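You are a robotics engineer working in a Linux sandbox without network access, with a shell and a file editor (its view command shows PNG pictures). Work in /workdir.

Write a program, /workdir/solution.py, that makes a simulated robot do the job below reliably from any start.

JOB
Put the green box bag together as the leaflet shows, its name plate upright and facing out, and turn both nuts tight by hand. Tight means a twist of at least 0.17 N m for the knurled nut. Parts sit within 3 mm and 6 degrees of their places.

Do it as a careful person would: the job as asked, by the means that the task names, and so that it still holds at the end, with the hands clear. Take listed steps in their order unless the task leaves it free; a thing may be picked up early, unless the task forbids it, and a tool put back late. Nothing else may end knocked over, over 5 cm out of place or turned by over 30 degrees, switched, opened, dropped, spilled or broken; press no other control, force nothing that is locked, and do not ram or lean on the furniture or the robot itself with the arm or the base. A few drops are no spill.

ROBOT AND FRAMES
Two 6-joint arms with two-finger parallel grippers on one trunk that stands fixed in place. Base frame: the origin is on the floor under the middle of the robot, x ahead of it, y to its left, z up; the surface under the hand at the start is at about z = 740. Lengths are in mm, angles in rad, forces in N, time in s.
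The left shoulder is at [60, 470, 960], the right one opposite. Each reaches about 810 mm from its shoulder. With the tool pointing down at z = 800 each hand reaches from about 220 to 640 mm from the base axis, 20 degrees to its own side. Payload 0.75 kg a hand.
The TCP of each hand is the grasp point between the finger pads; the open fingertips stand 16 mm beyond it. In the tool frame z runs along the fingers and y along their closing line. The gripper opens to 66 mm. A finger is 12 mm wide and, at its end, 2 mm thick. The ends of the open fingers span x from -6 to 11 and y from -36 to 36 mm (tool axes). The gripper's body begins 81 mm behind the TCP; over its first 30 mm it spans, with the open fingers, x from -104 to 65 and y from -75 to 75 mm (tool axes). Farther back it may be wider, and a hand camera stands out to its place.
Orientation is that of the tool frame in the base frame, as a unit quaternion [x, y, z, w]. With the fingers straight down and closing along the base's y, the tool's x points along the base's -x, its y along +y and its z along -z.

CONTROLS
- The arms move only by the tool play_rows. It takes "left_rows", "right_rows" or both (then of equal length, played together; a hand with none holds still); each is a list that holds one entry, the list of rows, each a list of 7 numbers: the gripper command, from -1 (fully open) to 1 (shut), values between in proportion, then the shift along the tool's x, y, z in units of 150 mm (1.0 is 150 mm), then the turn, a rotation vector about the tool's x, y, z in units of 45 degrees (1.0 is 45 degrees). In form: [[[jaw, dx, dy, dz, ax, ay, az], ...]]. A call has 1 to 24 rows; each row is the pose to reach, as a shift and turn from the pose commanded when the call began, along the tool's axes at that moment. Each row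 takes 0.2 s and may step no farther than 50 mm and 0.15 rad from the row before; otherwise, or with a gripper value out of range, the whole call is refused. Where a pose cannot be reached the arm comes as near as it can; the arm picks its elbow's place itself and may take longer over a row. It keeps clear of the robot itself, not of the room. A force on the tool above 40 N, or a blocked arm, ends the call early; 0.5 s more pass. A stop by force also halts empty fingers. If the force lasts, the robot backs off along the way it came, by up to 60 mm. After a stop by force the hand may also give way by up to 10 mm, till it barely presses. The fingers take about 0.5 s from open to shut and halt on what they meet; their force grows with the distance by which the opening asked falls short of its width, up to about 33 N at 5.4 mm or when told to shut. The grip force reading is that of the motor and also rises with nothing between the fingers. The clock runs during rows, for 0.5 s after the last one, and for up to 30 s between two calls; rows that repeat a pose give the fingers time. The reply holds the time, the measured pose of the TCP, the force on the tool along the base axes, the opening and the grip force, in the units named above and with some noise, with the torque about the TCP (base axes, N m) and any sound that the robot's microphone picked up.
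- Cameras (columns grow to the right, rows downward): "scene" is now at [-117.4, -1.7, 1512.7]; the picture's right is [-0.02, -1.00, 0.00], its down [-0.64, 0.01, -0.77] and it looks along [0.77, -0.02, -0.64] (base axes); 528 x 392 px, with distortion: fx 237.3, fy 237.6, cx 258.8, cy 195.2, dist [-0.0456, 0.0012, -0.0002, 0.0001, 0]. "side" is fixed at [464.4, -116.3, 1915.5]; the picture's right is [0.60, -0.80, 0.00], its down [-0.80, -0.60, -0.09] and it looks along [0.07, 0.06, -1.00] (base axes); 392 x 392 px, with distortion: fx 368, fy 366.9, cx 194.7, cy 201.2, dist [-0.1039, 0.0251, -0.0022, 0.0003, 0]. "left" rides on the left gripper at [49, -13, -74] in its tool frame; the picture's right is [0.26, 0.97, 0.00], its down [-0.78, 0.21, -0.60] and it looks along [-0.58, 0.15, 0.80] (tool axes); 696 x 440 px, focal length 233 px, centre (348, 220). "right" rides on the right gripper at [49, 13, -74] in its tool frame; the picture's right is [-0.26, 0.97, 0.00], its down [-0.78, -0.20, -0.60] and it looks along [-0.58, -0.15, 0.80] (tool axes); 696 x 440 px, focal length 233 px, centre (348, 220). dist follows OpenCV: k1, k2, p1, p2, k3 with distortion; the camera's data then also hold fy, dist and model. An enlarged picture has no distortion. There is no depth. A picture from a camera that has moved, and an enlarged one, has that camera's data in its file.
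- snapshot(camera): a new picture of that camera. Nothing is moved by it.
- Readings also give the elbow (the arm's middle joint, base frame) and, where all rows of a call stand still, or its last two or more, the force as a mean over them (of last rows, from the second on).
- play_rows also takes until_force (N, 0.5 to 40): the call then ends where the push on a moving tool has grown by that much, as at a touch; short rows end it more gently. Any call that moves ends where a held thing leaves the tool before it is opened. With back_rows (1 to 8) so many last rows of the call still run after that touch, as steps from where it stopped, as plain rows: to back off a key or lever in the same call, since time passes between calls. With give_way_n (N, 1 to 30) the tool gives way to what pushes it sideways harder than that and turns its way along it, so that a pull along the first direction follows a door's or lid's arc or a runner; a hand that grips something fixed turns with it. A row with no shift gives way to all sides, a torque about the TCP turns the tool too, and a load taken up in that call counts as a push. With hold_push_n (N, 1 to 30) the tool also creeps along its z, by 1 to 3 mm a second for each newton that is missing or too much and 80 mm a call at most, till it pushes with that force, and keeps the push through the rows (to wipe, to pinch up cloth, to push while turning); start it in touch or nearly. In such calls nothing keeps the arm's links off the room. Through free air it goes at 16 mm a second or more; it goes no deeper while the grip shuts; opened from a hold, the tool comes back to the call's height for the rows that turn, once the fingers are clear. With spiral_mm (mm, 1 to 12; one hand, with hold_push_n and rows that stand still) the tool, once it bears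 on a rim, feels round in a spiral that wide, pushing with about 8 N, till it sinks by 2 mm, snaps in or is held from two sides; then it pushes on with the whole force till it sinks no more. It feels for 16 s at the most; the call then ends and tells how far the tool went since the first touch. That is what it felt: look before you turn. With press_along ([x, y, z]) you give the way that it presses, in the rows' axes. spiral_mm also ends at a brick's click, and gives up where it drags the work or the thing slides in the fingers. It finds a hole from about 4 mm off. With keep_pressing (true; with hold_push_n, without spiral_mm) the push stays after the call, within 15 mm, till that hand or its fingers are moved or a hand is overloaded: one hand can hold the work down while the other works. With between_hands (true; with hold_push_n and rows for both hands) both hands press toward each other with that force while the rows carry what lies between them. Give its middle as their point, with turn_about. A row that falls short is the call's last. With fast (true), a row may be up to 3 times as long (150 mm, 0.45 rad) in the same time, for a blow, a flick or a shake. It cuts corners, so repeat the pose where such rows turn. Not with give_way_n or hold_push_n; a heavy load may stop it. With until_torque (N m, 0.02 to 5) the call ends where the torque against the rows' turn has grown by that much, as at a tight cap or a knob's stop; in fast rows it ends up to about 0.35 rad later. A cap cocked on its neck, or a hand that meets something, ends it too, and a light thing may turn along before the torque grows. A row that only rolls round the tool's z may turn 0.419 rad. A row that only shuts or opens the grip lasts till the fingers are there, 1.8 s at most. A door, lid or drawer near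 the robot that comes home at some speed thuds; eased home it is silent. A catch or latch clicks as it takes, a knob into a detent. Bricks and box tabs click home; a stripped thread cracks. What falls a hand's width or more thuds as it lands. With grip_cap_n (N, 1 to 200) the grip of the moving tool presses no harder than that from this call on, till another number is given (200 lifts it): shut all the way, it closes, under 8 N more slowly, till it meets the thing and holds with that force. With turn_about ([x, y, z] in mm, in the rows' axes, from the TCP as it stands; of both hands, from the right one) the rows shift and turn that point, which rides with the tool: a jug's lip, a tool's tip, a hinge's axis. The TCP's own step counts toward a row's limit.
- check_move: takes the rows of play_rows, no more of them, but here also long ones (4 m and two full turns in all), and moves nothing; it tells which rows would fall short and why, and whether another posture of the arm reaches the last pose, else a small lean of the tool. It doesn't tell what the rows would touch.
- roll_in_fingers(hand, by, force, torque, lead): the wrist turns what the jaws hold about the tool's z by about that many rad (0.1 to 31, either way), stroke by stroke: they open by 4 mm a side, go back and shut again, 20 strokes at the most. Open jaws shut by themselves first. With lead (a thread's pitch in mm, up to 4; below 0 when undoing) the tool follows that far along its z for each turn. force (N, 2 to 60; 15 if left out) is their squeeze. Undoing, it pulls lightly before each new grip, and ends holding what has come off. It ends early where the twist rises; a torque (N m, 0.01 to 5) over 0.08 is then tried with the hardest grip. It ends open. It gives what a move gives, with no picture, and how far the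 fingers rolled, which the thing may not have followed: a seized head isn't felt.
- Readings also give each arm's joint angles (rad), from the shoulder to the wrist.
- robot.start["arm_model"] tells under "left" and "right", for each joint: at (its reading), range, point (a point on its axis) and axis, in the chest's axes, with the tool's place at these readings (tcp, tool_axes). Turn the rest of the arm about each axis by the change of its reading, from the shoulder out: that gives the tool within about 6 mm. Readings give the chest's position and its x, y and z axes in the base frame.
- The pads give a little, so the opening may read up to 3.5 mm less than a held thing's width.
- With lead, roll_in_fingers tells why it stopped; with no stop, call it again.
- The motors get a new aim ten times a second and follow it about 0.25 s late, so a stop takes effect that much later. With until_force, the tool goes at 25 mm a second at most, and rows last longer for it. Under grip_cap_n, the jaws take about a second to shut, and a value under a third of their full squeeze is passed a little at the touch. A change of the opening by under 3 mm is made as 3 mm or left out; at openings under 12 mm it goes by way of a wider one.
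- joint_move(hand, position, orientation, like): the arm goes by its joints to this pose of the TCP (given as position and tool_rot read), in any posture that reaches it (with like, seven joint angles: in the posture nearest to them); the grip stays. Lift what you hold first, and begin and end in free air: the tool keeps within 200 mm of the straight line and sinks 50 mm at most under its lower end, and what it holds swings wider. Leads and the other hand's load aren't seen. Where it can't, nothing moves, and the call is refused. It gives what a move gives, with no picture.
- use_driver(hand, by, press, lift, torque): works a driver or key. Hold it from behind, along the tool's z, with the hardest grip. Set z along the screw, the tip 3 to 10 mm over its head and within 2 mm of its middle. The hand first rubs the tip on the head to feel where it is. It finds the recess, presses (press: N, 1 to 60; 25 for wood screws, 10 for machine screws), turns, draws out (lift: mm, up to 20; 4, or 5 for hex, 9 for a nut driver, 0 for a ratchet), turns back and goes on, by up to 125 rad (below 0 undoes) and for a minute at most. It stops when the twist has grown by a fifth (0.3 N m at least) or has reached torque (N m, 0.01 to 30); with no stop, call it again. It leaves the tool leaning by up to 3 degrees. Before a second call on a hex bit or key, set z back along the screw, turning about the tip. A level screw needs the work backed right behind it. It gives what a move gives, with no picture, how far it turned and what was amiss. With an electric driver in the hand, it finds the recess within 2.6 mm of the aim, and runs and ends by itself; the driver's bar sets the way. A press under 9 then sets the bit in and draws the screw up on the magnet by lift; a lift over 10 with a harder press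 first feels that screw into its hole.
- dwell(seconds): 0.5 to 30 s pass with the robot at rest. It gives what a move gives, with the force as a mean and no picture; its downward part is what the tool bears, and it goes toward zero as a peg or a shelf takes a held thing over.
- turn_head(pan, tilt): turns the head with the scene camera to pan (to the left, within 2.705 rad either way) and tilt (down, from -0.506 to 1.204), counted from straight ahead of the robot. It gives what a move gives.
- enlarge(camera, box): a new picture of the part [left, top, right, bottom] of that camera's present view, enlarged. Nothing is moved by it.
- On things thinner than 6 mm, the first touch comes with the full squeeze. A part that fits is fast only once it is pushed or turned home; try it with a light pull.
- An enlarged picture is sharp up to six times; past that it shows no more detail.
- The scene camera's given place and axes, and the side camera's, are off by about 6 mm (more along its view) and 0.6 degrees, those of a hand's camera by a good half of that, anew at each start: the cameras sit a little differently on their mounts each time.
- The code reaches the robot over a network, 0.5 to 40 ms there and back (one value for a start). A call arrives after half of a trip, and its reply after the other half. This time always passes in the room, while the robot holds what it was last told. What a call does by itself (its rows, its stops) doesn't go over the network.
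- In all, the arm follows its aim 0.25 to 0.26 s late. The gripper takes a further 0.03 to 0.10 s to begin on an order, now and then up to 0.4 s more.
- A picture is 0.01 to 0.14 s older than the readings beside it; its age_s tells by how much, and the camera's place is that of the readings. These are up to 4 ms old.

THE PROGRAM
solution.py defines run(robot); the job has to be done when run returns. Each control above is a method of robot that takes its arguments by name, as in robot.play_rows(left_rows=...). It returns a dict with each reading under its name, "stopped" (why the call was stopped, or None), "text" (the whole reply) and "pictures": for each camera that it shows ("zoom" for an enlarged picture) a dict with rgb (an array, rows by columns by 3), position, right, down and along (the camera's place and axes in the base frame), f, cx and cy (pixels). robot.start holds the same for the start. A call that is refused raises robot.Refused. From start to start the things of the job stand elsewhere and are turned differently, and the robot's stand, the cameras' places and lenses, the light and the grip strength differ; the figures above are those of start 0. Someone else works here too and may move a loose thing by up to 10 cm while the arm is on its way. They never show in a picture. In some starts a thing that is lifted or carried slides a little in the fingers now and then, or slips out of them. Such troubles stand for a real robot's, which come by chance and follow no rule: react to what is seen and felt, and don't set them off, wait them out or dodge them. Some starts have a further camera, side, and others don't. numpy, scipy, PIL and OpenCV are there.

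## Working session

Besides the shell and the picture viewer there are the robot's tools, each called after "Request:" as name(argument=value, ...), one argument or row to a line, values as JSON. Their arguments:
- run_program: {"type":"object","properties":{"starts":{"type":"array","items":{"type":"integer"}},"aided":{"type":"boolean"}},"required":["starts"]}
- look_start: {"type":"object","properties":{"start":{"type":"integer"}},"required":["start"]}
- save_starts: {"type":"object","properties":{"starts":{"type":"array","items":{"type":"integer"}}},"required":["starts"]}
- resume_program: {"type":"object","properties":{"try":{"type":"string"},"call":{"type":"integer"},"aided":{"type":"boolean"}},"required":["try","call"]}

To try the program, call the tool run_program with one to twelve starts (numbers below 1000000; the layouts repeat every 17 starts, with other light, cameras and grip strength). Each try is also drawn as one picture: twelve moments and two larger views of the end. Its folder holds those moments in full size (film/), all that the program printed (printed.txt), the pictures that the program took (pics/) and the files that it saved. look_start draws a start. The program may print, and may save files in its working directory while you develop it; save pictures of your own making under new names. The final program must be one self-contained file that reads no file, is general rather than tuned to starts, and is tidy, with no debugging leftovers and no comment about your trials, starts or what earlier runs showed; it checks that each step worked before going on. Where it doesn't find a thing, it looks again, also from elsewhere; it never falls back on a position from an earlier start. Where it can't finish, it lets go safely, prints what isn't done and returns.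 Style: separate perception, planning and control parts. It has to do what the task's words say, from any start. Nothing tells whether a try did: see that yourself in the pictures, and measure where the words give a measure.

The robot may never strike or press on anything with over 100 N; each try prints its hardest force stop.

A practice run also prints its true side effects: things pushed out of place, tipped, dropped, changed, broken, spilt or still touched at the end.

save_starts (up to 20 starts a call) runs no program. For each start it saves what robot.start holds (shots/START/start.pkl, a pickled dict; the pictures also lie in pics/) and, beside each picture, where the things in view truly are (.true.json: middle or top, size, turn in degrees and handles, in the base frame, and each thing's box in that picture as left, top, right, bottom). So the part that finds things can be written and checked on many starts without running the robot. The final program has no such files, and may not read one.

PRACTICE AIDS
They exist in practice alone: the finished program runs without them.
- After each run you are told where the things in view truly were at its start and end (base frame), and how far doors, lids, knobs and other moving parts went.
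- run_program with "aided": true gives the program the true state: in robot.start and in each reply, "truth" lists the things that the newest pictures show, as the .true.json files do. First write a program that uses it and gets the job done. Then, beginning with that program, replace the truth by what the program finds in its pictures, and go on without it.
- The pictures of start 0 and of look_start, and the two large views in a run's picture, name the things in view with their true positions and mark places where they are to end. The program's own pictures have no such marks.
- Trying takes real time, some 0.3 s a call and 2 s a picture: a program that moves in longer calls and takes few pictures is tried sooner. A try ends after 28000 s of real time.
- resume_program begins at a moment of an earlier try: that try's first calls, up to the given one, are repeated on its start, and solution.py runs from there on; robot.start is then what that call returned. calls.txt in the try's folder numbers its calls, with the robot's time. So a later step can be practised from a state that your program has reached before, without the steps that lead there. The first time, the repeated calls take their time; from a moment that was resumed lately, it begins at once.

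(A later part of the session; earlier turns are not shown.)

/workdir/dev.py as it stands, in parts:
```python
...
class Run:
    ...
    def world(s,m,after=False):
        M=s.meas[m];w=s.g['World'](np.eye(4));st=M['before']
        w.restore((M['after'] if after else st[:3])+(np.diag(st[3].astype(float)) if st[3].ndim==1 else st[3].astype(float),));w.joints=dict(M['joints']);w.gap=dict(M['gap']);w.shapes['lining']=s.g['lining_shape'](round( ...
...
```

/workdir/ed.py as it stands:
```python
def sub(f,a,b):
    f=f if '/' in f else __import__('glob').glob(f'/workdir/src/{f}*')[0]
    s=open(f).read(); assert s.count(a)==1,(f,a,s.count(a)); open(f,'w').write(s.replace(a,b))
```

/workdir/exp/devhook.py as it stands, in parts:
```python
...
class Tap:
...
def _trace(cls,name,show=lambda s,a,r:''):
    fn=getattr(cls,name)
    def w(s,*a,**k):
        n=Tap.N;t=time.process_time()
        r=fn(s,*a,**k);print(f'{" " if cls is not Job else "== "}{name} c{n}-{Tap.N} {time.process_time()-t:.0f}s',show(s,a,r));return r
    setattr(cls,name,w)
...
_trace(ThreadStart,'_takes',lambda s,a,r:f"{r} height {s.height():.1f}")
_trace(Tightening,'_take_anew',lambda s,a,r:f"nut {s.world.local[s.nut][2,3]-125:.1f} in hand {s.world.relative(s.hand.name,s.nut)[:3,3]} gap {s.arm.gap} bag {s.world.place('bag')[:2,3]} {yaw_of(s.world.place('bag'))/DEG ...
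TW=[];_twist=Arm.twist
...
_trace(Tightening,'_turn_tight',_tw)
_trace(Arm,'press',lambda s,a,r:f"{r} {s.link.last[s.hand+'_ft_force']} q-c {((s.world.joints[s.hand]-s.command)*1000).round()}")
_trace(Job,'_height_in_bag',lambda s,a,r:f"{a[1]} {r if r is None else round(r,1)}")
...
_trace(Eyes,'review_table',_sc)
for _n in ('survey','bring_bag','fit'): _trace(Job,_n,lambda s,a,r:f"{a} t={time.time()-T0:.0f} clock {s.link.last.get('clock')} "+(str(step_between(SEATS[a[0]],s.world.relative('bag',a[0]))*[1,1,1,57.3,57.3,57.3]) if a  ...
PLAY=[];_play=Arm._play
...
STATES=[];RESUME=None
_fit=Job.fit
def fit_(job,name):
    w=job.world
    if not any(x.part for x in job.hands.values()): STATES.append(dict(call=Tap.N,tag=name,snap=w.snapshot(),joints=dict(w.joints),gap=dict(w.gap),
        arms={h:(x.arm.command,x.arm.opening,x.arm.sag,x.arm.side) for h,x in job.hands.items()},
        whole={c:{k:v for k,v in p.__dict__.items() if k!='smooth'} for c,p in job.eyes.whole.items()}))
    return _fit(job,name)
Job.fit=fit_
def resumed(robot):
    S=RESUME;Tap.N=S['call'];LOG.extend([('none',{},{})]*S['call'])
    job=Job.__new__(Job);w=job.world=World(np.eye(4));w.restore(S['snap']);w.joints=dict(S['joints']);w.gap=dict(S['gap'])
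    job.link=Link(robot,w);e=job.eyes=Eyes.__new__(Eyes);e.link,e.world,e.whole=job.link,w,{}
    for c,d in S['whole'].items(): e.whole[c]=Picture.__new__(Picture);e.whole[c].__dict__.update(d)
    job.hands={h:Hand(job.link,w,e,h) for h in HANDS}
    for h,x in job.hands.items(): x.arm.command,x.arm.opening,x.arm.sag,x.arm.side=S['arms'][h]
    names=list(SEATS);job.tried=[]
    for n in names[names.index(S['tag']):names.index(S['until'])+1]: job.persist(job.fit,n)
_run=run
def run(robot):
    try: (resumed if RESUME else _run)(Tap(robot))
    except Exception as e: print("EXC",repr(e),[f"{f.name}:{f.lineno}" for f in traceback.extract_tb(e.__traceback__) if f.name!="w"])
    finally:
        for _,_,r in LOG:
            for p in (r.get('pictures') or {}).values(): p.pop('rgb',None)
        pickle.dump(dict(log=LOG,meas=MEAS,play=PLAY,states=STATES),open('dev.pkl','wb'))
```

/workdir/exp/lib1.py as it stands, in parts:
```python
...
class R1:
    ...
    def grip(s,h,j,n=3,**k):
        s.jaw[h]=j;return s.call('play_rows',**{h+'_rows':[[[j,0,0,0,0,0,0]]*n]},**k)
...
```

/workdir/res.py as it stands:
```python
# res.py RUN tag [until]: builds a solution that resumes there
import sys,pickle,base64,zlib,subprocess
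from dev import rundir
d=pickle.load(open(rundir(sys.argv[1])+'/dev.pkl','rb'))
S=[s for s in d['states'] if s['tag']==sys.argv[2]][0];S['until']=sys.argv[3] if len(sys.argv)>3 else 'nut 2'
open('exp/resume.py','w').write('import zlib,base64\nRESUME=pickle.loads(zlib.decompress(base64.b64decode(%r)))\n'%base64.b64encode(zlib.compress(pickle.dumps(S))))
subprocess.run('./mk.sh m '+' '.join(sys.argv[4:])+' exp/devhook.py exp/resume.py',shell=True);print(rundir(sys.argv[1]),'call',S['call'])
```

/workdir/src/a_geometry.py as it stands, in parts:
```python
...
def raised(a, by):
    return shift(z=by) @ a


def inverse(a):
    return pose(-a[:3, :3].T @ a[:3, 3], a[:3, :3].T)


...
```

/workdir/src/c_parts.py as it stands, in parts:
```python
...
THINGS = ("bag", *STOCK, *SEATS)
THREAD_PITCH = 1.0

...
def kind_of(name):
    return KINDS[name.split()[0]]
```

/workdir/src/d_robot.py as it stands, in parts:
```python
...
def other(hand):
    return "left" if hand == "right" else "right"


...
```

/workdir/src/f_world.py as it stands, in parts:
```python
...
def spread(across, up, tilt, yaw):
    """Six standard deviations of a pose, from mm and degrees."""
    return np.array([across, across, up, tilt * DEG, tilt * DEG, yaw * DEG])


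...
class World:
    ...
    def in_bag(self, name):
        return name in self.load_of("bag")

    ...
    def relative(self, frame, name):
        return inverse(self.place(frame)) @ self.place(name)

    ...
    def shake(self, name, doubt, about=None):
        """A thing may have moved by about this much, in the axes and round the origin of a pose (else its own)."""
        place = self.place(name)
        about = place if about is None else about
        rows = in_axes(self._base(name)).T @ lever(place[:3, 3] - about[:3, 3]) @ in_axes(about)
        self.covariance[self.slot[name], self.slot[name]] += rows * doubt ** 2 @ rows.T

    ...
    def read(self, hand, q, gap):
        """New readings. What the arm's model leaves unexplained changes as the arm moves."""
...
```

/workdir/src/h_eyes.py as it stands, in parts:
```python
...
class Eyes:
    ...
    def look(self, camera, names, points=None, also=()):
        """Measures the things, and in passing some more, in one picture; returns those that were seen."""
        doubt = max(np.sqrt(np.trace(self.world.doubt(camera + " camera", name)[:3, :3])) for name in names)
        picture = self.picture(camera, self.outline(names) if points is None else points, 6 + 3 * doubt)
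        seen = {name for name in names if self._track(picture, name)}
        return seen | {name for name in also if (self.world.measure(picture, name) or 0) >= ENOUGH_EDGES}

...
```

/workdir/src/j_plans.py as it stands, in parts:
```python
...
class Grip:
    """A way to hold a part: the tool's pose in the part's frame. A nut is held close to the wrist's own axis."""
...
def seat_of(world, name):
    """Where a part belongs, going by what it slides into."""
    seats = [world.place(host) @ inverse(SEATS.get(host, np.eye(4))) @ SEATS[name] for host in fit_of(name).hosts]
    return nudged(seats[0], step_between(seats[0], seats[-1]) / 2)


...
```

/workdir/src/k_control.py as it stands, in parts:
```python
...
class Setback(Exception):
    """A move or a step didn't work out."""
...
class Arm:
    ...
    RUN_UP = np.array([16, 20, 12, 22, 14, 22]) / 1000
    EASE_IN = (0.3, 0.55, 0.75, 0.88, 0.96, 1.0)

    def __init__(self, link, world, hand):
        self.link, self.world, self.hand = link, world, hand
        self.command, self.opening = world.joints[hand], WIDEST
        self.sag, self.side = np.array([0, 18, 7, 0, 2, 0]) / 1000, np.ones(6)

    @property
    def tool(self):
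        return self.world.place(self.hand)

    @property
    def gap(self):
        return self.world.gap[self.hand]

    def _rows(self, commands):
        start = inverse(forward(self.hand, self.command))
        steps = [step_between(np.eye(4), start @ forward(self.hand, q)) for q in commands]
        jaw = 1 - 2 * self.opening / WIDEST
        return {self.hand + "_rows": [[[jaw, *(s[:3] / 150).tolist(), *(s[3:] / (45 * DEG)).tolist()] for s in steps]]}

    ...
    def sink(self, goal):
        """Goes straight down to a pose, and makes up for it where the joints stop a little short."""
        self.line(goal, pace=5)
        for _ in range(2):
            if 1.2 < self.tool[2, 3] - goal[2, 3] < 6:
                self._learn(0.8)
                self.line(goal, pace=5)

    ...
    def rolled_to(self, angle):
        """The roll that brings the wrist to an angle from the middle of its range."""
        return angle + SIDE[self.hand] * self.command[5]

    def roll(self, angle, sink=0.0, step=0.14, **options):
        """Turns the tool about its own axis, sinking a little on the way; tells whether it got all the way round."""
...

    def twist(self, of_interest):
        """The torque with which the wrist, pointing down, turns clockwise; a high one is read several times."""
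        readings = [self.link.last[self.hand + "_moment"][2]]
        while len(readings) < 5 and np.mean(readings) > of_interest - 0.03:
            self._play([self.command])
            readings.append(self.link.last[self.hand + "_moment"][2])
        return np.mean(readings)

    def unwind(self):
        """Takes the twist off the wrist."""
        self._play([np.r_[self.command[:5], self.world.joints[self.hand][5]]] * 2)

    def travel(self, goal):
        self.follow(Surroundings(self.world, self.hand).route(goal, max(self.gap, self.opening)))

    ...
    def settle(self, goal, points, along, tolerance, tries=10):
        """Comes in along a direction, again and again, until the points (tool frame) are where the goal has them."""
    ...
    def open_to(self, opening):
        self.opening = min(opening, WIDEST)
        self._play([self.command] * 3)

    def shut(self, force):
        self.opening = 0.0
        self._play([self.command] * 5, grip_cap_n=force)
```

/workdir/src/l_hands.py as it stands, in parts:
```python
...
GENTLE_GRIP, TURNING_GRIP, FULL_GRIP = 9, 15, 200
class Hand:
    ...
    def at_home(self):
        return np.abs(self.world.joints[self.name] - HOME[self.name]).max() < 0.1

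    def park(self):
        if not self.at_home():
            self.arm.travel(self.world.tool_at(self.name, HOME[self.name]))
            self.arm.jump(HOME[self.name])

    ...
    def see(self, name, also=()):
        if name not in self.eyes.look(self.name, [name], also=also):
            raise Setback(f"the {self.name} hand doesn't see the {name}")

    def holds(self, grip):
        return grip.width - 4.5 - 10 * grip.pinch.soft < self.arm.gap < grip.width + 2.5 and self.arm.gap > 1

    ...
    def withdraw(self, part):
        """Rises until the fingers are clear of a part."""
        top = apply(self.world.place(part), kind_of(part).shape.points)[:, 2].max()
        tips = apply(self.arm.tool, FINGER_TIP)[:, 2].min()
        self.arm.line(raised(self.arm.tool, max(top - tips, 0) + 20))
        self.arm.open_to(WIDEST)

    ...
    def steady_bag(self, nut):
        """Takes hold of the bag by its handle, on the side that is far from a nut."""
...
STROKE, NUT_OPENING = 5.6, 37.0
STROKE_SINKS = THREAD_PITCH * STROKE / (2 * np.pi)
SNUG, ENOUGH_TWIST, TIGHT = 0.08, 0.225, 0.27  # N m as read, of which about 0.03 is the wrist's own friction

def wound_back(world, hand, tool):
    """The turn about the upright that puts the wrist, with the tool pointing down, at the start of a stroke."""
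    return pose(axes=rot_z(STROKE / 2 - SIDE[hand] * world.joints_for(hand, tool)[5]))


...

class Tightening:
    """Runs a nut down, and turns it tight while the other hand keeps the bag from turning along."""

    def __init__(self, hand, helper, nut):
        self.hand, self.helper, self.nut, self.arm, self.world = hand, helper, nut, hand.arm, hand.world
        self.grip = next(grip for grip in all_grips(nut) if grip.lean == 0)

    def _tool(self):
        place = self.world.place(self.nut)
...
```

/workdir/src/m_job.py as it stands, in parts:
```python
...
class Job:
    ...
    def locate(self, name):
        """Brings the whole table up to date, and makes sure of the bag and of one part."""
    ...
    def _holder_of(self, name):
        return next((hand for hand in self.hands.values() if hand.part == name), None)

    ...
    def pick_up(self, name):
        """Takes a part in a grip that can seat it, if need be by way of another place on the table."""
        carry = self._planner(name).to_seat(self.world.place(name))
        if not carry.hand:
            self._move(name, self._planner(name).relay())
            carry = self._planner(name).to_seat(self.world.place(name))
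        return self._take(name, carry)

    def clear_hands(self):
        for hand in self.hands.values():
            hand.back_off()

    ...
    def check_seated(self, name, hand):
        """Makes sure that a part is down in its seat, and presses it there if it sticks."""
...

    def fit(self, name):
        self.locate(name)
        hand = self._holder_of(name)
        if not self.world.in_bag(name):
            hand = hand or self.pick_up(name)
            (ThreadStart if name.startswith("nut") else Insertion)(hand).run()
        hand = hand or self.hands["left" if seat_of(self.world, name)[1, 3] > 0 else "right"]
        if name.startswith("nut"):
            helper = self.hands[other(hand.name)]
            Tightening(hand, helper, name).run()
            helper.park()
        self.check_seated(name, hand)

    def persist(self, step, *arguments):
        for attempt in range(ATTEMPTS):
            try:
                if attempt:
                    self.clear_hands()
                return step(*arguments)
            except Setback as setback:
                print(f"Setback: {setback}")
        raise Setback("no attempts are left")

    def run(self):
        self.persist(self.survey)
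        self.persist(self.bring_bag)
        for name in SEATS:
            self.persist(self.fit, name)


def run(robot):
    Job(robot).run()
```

```bash
cd /workdir
python3 - <<'EOF'
from ed import sub
s=open('src/l_hands.py').read()
i=s.index('class Tightening:')
s=s[:i]+'''class NutTurning:
    """Turns a nut that is on its stud."""

    def __init__(self, hand, nut):
        self.hand, self.nut, self.arm, self.world = hand, nut, hand.arm, hand.world
        self.light, self.firm = (Grip(kind_of(nut).pinches[0], 0.0, False, on_axis) for on_axis in (True, False))

    def _tool(self, grip):
        place = self.world.place(self.nut)
        return place @ wound_back(self.world, self.hand.name, place @ grip.tool) @ grip.tool

    def _look(self):
        """Brass hardly shows on brass; the nut's place also follows from the parts round it."""
        self.world.shake("bag", spread(1.5, 0, 0, 0.7))
        near = [self.nut.replace("nut", "washer"), "handle", "rim"]
        if not self.hand.eyes.look(self.hand.name, [self.nut], also=near):
            self.hand.see("bag")

    def _get_round(self, grip):
        """Brings the open fingers down round the nut."""
        self.arm.open_to(NUT_OPENING)
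        self.arm.settle(raised(self._tool(grip), 22), FINGER_TIP[:4], -UP, 1.0)
        self.arm.sink(self._tool(grip))

    def _come(self, grip):
        if self.hand.at_home():
            self.arm.travel(raised(self._tool(grip), 45))
            self._look()
            self._get_round(grip)

    def _take_anew(self, grip, force, aside, deeper):
        """Opens, winds the wrist back, and takes the nut by its knurl, within so much aside and so much deeper."""
        self.arm.open_to(NUT_OPENING)
        self.arm.roll(self.arm.rolled_to(-STROKE / 2), step=0.41)
        for attempt in range(4):
            self._look()
            x, y, z = (inverse(self.arm.tool) @ self._tool(grip))[:3, 3]
            if abs(x) < aside + 0.5 * attempt and abs(y) < 3.5 and -deeper < z < 2.5:
                self.arm.shut(force)
                break
            self._get_round(grip)
        if not self.hand.holds(grip):
            raise Setback(f"the {self.hand.name} hand has no proper hold of the {self.nut}")

    def _let_go(self):
        self.arm.open_to(NUT_OPENING)
        self.hand.withdraw(self.nut)

    def run_down(self):
        """Turns the nut lightly, stroke by stroke, until it bears on its washer."""
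        self._come(self.light)
        for _ in range(12):
            self._take_anew(self.light, TURNING_GRIP, 3.0, 5.5)
            free = self.arm.roll(STROKE, STROKE_SINKS, until_torque=SNUG)
            self.world.local[self.nut] = raised(self.world.local[self.nut], -STROKE_SINKS * (1 if free else 0.5))
            self.world.shake(self.nut, spread(0, 0.4, 0, 0))
            if not free and self.world.local[self.nut][2, 3] < SEATS[self.nut][2, 3] + 2.8:
                return self._let_go()
        raise Setback(f"the {self.nut} doesn't run down")

    def _turn_firmly(self):
        """Turns on in small steps until the nut is tight or the fingers slip; returns the twists on the way."""
        self._take_anew(self.firm, FULL_GRIP, 1.3, 3.8)
        twists, turned = [0.0], 0.0
        while turned < 1.2 and twists[-1] < TIGHT and (max(twists) < ENOUGH_TWIST or twists[-1] > max(twists) - 0.1):
            step = 0.035 if twists[-1] > 0.13 else 0.07
            self.arm.roll(step)
            twists, turned = twists + [self.arm.twist], turned + step
        self.arm.unwind()
        return np.array(twists)

    def tighten(self):
        """The twist may rise and fall before the nut is home, so only a high one is believed at once. A grip that is
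        too weak for that has to give enough twist several times over."""
        self._come(self.firm)
        stalls = 0
        for _ in range(14):
            twists = self._turn_firmly()
            stalls = stalls + 1 if (twists[1:] + twists[:-1]).max() / 2 >= ENOUGH_TWIST else 0
            if twists[-1] >= TIGHT or stalls == 4:
                return self._let_go()
        raise Setback(f"the {self.nut} doesn't get tight")
'''
open('src/l_hands.py','w').write(s)
sub('l',"0.08, 0.225, 0.27 ","0.08, 0.22, 0.34 ")
s=open('src/k_control.py').read()
i=s.index('    def twist(self, of_interest):');j=s.index('    def unwind(self):')
s=s[:i]+s[j:]
open('src/k_control.py','w').write(s)
sub('k','''    def _rows(self, commands):''','''    @property
    def twist(self):
        """The torque with which the wrist, pointing down, turns clockwise."""
        return self.link.last[self.hand + "_moment"][2]

    def _rows(self, commands):''')
s=open('src/m_job.py').read()
i=s.index('    def fit(self, name):');j=s.index('    def persist(')
s=s[:i]+'''    def _nearer_hand(self, name):
        return self.hands["left" if seat_of(self.world, name)[1, 3] > 0 else "right"]

    def fit(self, name):
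        self.locate(name)
        hand = self._holder_of(name)
        if not self.world.in_bag(name):
            hand = hand or self.pick_up(name)
            (ThreadStart if name in NUTS else Insertion)(hand).run()
        hand = hand or self._nearer_hand(name)
        if name in NUTS:
            NutTurning(hand, name).run_down()
            hand.park()
        else:
            self.check_seated(name, hand)

    def tighten(self, nut):
        """One hand turns the nut, while the other keeps the bag from turning along."""
        self.locate(nut)
        hand = self._nearer_hand(nut)
        helper, turning = self.hands[other(hand.name)], NutTurning(hand, nut)
        turning.come()
        helper.steady_bag(nut)
        turning.tighten()
        helper.arm.open_to(WIDEST)
        helper.withdraw("handle")
        self.clear_hands()

'''+s[j:]
open('src/m_job.py','w').write(s)
sub('m','''            self.persist(self.fit, name)
''','''            self.persist(self.fit, name)
        for nut in NUTS:
            self.persist(self.tighten, nut)
''')
sub('c','THREAD_PITCH = 1.0','NUTS = ("nut 1", "nut 2")\nTHREAD_PITCH = 1.0')
sub('l','''    def _come(self, grip):
        if self.hand.at_home():
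            self.arm.travel(raised(self._tool(grip), 45))
            self._look()
            self._get_round(grip)
''','''    def come(self):
        if self.hand.at_home():
            self.arm.travel(raised(self._tool(self.firm), 45))
            self._look()
            self._get_round(self.firm)
''')
sub('l','self._come(self.light)','self.come()')
sub('l','''        self._come(self.firm)
''','')
h=open('exp/devhook.py').read()
i=h.index('TW=[];');j=h.index("_trace(Arm,'press'")
h=h[:i]+'''_trace(NutTurning,'_turn_firmly',lambda s,a,r:f"in hand {s.world.relative(s.hand.name,s.nut)[:3,3]} gap {s.arm.gap} "+' '.join(f"{x*100:.0f}" for x in r))
'''+h[j:]
h=h.replace("_trace(Tightening,","_trace(NutTurning,").replace("('survey','bring_bag','fit')","('survey','bring_bag','fit','tighten')")
h=h.replace('''    for n in names[names.index(S['tag']):names.index(S['until'])+1]: job.persist(job.fit,n)''','''    steps=[(job.fit,n,n) for n in names]+[(job.tighten,n,'tighten '+n) for n in NUTS];tags=[x[2] for x in steps]
    for f,n,_ in steps[tags.index(S['tag']):tags.index(S['until'])+1]: job.persist(f,n)''')
h=h.replace('''_fit=Job.fit
def fit_(job,name):
    w=job.world
    if not any(x.part for x in job.hands.values()): STATES.append(dict(call=Tap.N,tag=name,''','''_persist=Job.persist
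def persist_(job,step,*a):
    w=job.world
    if a and not any(x.part for x in job.hands.values()): STATES.append(dict(call=Tap.N,tag=('' if step==job.fit else 'tighten ')+a[0],''').replace('''    return _fit(job,name)
Job.fit=fit_''','''    return _persist(job,step,*a)
Job.persist=persist_''')
open('exp/devhook.py','w').write(h)
sub('res.py',"else 'nut 2'","else 'tighten nut 2'")
EOF
./mk.sh m exp/devhook.py
```

```text
Traceback (most recent call last):
  File "<stdin>", line 168, in <module>
  File "/workdir/ed.py", line 2, in sub
    f=f if '/' in f else __import__('glob').glob(f'/workdir/src/{f}*')[0]
                         ~~~~~~~~~~~~~~~~~~~~~~~~~~~~~~~~~~~~~~~~~~~~~^^^
IndexError: list index out of range
```

Request:
run_program(
  starts=[3,0,6,13],
)

```text
start 3: the program ran to its end; ended at 1452 s after 853 calls; force stops 0; side effects: none; picture: runs/029_start3/film.png
truly, at the start (base frame, mm): bag lining middle [599.0, 172.0, 788.0], turned 144.0 degrees; divider middle [393.0, 278.0, 791.0], turned -83.0 degrees; divider middle [401.0, 211.0, 791.0], turned -83.0 degrees; mirror panel middle [410.0, 140.0, 790.0], turned -83.0 degrees; name plate middle [419.0, 72.0, 762.0], turned -83.0 degrees; bag rim middle [416.0, -352.0, 757.0], turned -104.0 degrees; bag handle middle [563.0, -286.0, 776.0], turned -86.0 degrees; leather washer middle [622.0, -232.0, 744.0], turned 41.0 degrees; leather washer middle [319.0, -195.0, 744.0], turned 73.0 degrees; knurled nut middle [263.0, -13.0, 751.0], turned 49.0 degrees; knurled nut middle [317.0, 200.0, 751.0], turned 123.0 degrees; box bag middle [466.0, -100.0, 807.0], turned -90.0 degrees; panel holder middle [406.0, 177.0, 752.0], turned -83.0 degrees; rim rest middle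 [416.0, -352.0, 747.0], turned -104.0 degrees
truly, at the end (base frame, mm): bag lining middle [257.0, -6.0, 797.0], turned 89.0 degrees; divider middle [257.0, 28.0, 798.0], turned -1.0 degrees; divider middle [256.0, -40.0, 798.0], turned 0.0 degrees; mirror panel middle [257.0, -6.0, 797.0], turned -91.0 degrees; name plate middle [219.0, -7.0, 826.0], turned -90.0 degrees; bag rim middle [257.0, -6.0, 847.0], turned 90.0 degrees; bag handle middle [257.0, -6.0, 887.0], turned -91.0 degrees; leather washer middle [256.0, -101.0, 860.0], turned 127.0 degrees; leather washer middle [258.0, 89.0, 860.0], turned 24.0 degrees; knurled nut middle [256.0, -101.0, 876.0], turned 66.0 degrees; knurled nut middle [258.0, 89.0, 876.0], turned -57.0 degrees

start 0: the program ran to its end; ended at 758 s after 410 calls; force stops 0; side effects: none; picture: runs/029_start0/film.png
truly, at the start (base frame, mm): bag lining middle [601.0, 64.0, 788.0], turned 71.0 degrees; divider middle [478.0, 378.0, 791.0], turned -86.0 degrees; divider middle [483.0, 311.0, 791.0], turned -86.0 degrees; mirror panel middle [489.0, 239.0, 790.0], turned -86.0 degrees; name plate middle [494.0, 171.0, 762.0], turned -86.0 degrees; bag rim middle [503.0, -300.0, 757.0], turned -75.0 degrees; bag handle middle [678.0, -349.0, 776.0], turned 79.0 degrees; leather washer middle [564.0, -83.0, 744.0], turned -166.0 degrees; leather washer middle [387.0, -253.0, 744.0], turned 99.0 degrees; knurled nut middle [414.0, 168.0, 751.0], turned 87.0 degrees; knurled nut middle [387.0, 238.0, 751.0], turned 168.0 degrees; box bag middle [466.0, -50.0, 807.0], turned -90.0 degrees; panel holder middle [486.0, 277.0, 752.0], turned -86.0 degrees; rim rest middle [503.0, -300.0, 747.0],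 turned -75.0 degrees
truly, at the end (base frame, mm): bag lining middle [272.0, 0.0, 797.0], turned -89.0 degrees; divider middle [272.0, 33.0, 798.0], turned 1.0 degrees; divider middle [273.0, -35.0, 798.0], turned 1.0 degrees; mirror panel middle [273.0, -1.0, 797.0], turned -89.0 degrees; name plate middle [235.0, -1.0, 826.0], turned -90.0 degrees; bag rim middle [424.0, -203.0, 752.0], turned 9.0 degrees; bag handle middle [678.0, -349.0, 776.0], turned 79.0 degrees; leather washer middle [564.0, -83.0, 744.0], turned -166.0 degrees; leather washer middle [387.0, -253.0, 744.0], turned 99.0 degrees; knurled nut middle [414.0, 168.0, 751.0], turned 87.0 degrees; knurled nut middle [387.0, 238.0, 751.0], turned 168.0 degrees; rim rest middle [503.0, -301.0, 747.0], turned -75.0 degrees; box bag middle [269.0, 0.0, 807.0], turned -89.0 degrees
Setback: the right arm was stopped: stopped in row 21 (right hand): the held thing left the tool; the commanded pose is now the measured one
Setback: the right hand has no proper hold of the rim
Setback: the right hand has no proper hold of the rim
Setback: the right hand doesn't see the rim
Setback: the right hand doesn't see the rim
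Setback: the right hand doesn't see the rim
EXC Setback('no attempts are left') ['run:2281', 'run:2195', 'run:2189', 'persist_:2267', 'persist:2183']

start 6: the program ran to its end; ended at 1662 s after 975 calls; force stops 0; side effects: none; picture: runs/029_start6/film.png
truly, at the start (base frame, mm): bag lining middle [600.0, 43.0, 788.0], turned -101.0 degrees; divider middle [550.0, 381.0, 791.0], turned -101.0 degrees; divider middle [537.0, 314.0, 791.0], turned -101.0 degrees; mirror panel middle [524.0, 243.0, 790.0], turned -101.0 degrees; name plate middle [512.0, 176.0, 762.0], turned -101.0 degrees; bag rim middle [526.0, -354.0, 757.0], turned -86.0 degrees; bag handle middle [286.0, -89.0, 776.0], turned -87.0 degrees; leather washer middle [642.0, -166.0, 744.0], turned 48.0 degrees; leather washer middle [379.0, -247.0, 744.0], turned 67.0 degrees; knurled nut middle [380.0, -74.0, 751.0], turned 72.0 degrees; knurled nut middle [365.0, 197.0, 751.0], turned -173.0 degrees; box bag middle [466.0, -50.0, 807.0], turned -90.0 degrees; panel holder middle [531.0, 281.0, 752.0], turned -101.0 degrees
truly, at the end (base frame, mm): bag lining middle [254.0, -5.0, 797.0], turned -95.0 degrees; divider middle [257.0, 29.0, 798.0], turned -4.0 degrees; divider middle [252.0, -39.0, 798.0], turned -4.0 degrees; mirror panel middle [254.0, -6.0, 797.0], turned -95.0 degrees; name plate middle [216.0, -2.0, 826.0], turned -95.0 degrees; bag rim middle [255.0, -4.0, 847.0], turned -95.0 degrees; bag handle middle [254.0, -6.0, 886.0], turned -95.0 degrees; leather washer middle [262.0, 89.0, 860.0], turned -21.0 degrees; leather washer middle [247.0, -100.0, 860.0], turned 156.0 degrees; knurled nut middle [246.0, -100.0, 876.0], turned 75.0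 degrees; knurled nut middle [262.0, 90.0, 876.0], turned 69.0 degrees
Setback: the right arm was stopped: stopped in row 8 (right hand): the held thing left the tool; the commanded pose is now the measured one
Setback: the left arm was stopped: stopped in row 7 (left hand): the held thing left the tool; the commanded pose is now the measured one

start 13: the program ran to its end; ended at 913 s after 548 calls; force stops 0; side effects: none; picture: runs/029_start13/film.png
truly, at the start (base frame, mm): bag lining middle [309.0, 310.0, 788.0], turned -3.0 degrees; divider middle [575.0, 312.0, 791.0], turned -70.0 degrees; divider middle [599.0, 248.0, 791.0], turned -70.0 degrees; mirror panel middle [624.0, 181.0, 790.0], turned -70.0 degrees; name plate middle [648.0, 117.0, 762.0], turned -70.0 degrees; bag rim middle [552.0, -357.0, 757.0], turned -87.0 degrees; bag handle middle [651.0, -321.0, 776.0], turned -87.0 degrees; leather washer middle [444.0, -82.0, 744.0], turned -18.0 degrees; leather washer middle [434.0, -185.0, 744.0], turned -55.0 degrees; knurled nut middle [453.0, 103.0, 751.0], turned -84.0 degrees; knurled nut middle [233.0, 137.0, 751.0], turned 117.0 degrees; box bag middle [516.0, -50.0, 807.0], turned -90.0 degrees; rim rest middle [552.0, -357.0, 747.0], turned -87.0 degrees
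truly, at the end (base frame, mm): bag lining middle [266.0, 2.0, 797.0], turned -89.0 degrees; divider middle [266.0, 36.0, 798.0], turned 2.0 degrees; divider middle [267.0, -33.0, 798.0], turned 1.0 degrees; mirror panel middle [266.0, 1.0, 797.0], turned -89.0 degrees; name plate middle [227.0, 2.0, 826.0], turned -89.0 degrees; bag rim middle [265.0, 2.0, 848.0], turned -89.0 degrees; bag handle middle [576.0, -220.0, 756.0], turned -64.0 degrees; leather washer middle [444.0, -82.0, 744.0], turned -18.0 degrees; leather washer middle [434.0, -185.0, 744.0], turned -55.0 degrees; knurled nut middle [453.0, 103.0, 751.0], turned -84.0 degrees; knurled nut middle [398.0, -35.0, 751.0], turned -93.0 degrees
Setback: the right arm was stopped: stopped in row 10 (right hand): the held thing left the tool; the commanded pose is now the measured one
Setback: the handle isn't found
Setback: the handle isn't found
Setback: the handle isn't found
Setback: the handle isn't found
Setback: the handle isn't found
EXC Setback('no attempts are left') ['run:2281', 'run:2195', 'run:2189', 'persist_:2267', 'persist:2183']
```

```bash
cd /workdir && ls && wc -l src/*.py
```

```text
__pycache__
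ba.py
bagcams.pkl
dev.py
ed.py
exp
k0.py
log.sh
mk.sh
mont.py
old
pics
res.py
runs
shots
solution.py
src
start0
t1.py
t10.py
t11.py
t12.py
t13.py
t14.py
t15.py
t2.py
t3.py
t4.py
t5.py
t6.py
t7.py
t8.py
t9.py
v.py
    87 src/a_geometry.py
   155 src/b_shapes.py
   203 src/c_parts.py
   101 src/d_robot.py
   150 src/e_edges.py
   232 src/f_world.py
   120 src/g_search.py
   104 src/h_eyes.py
    93 src/i_planning.py
   186 src/j_plans.py
   201 src/k_control.py
   374 src/l_hands.py
   189 src/m_job.py
  2195 total
```

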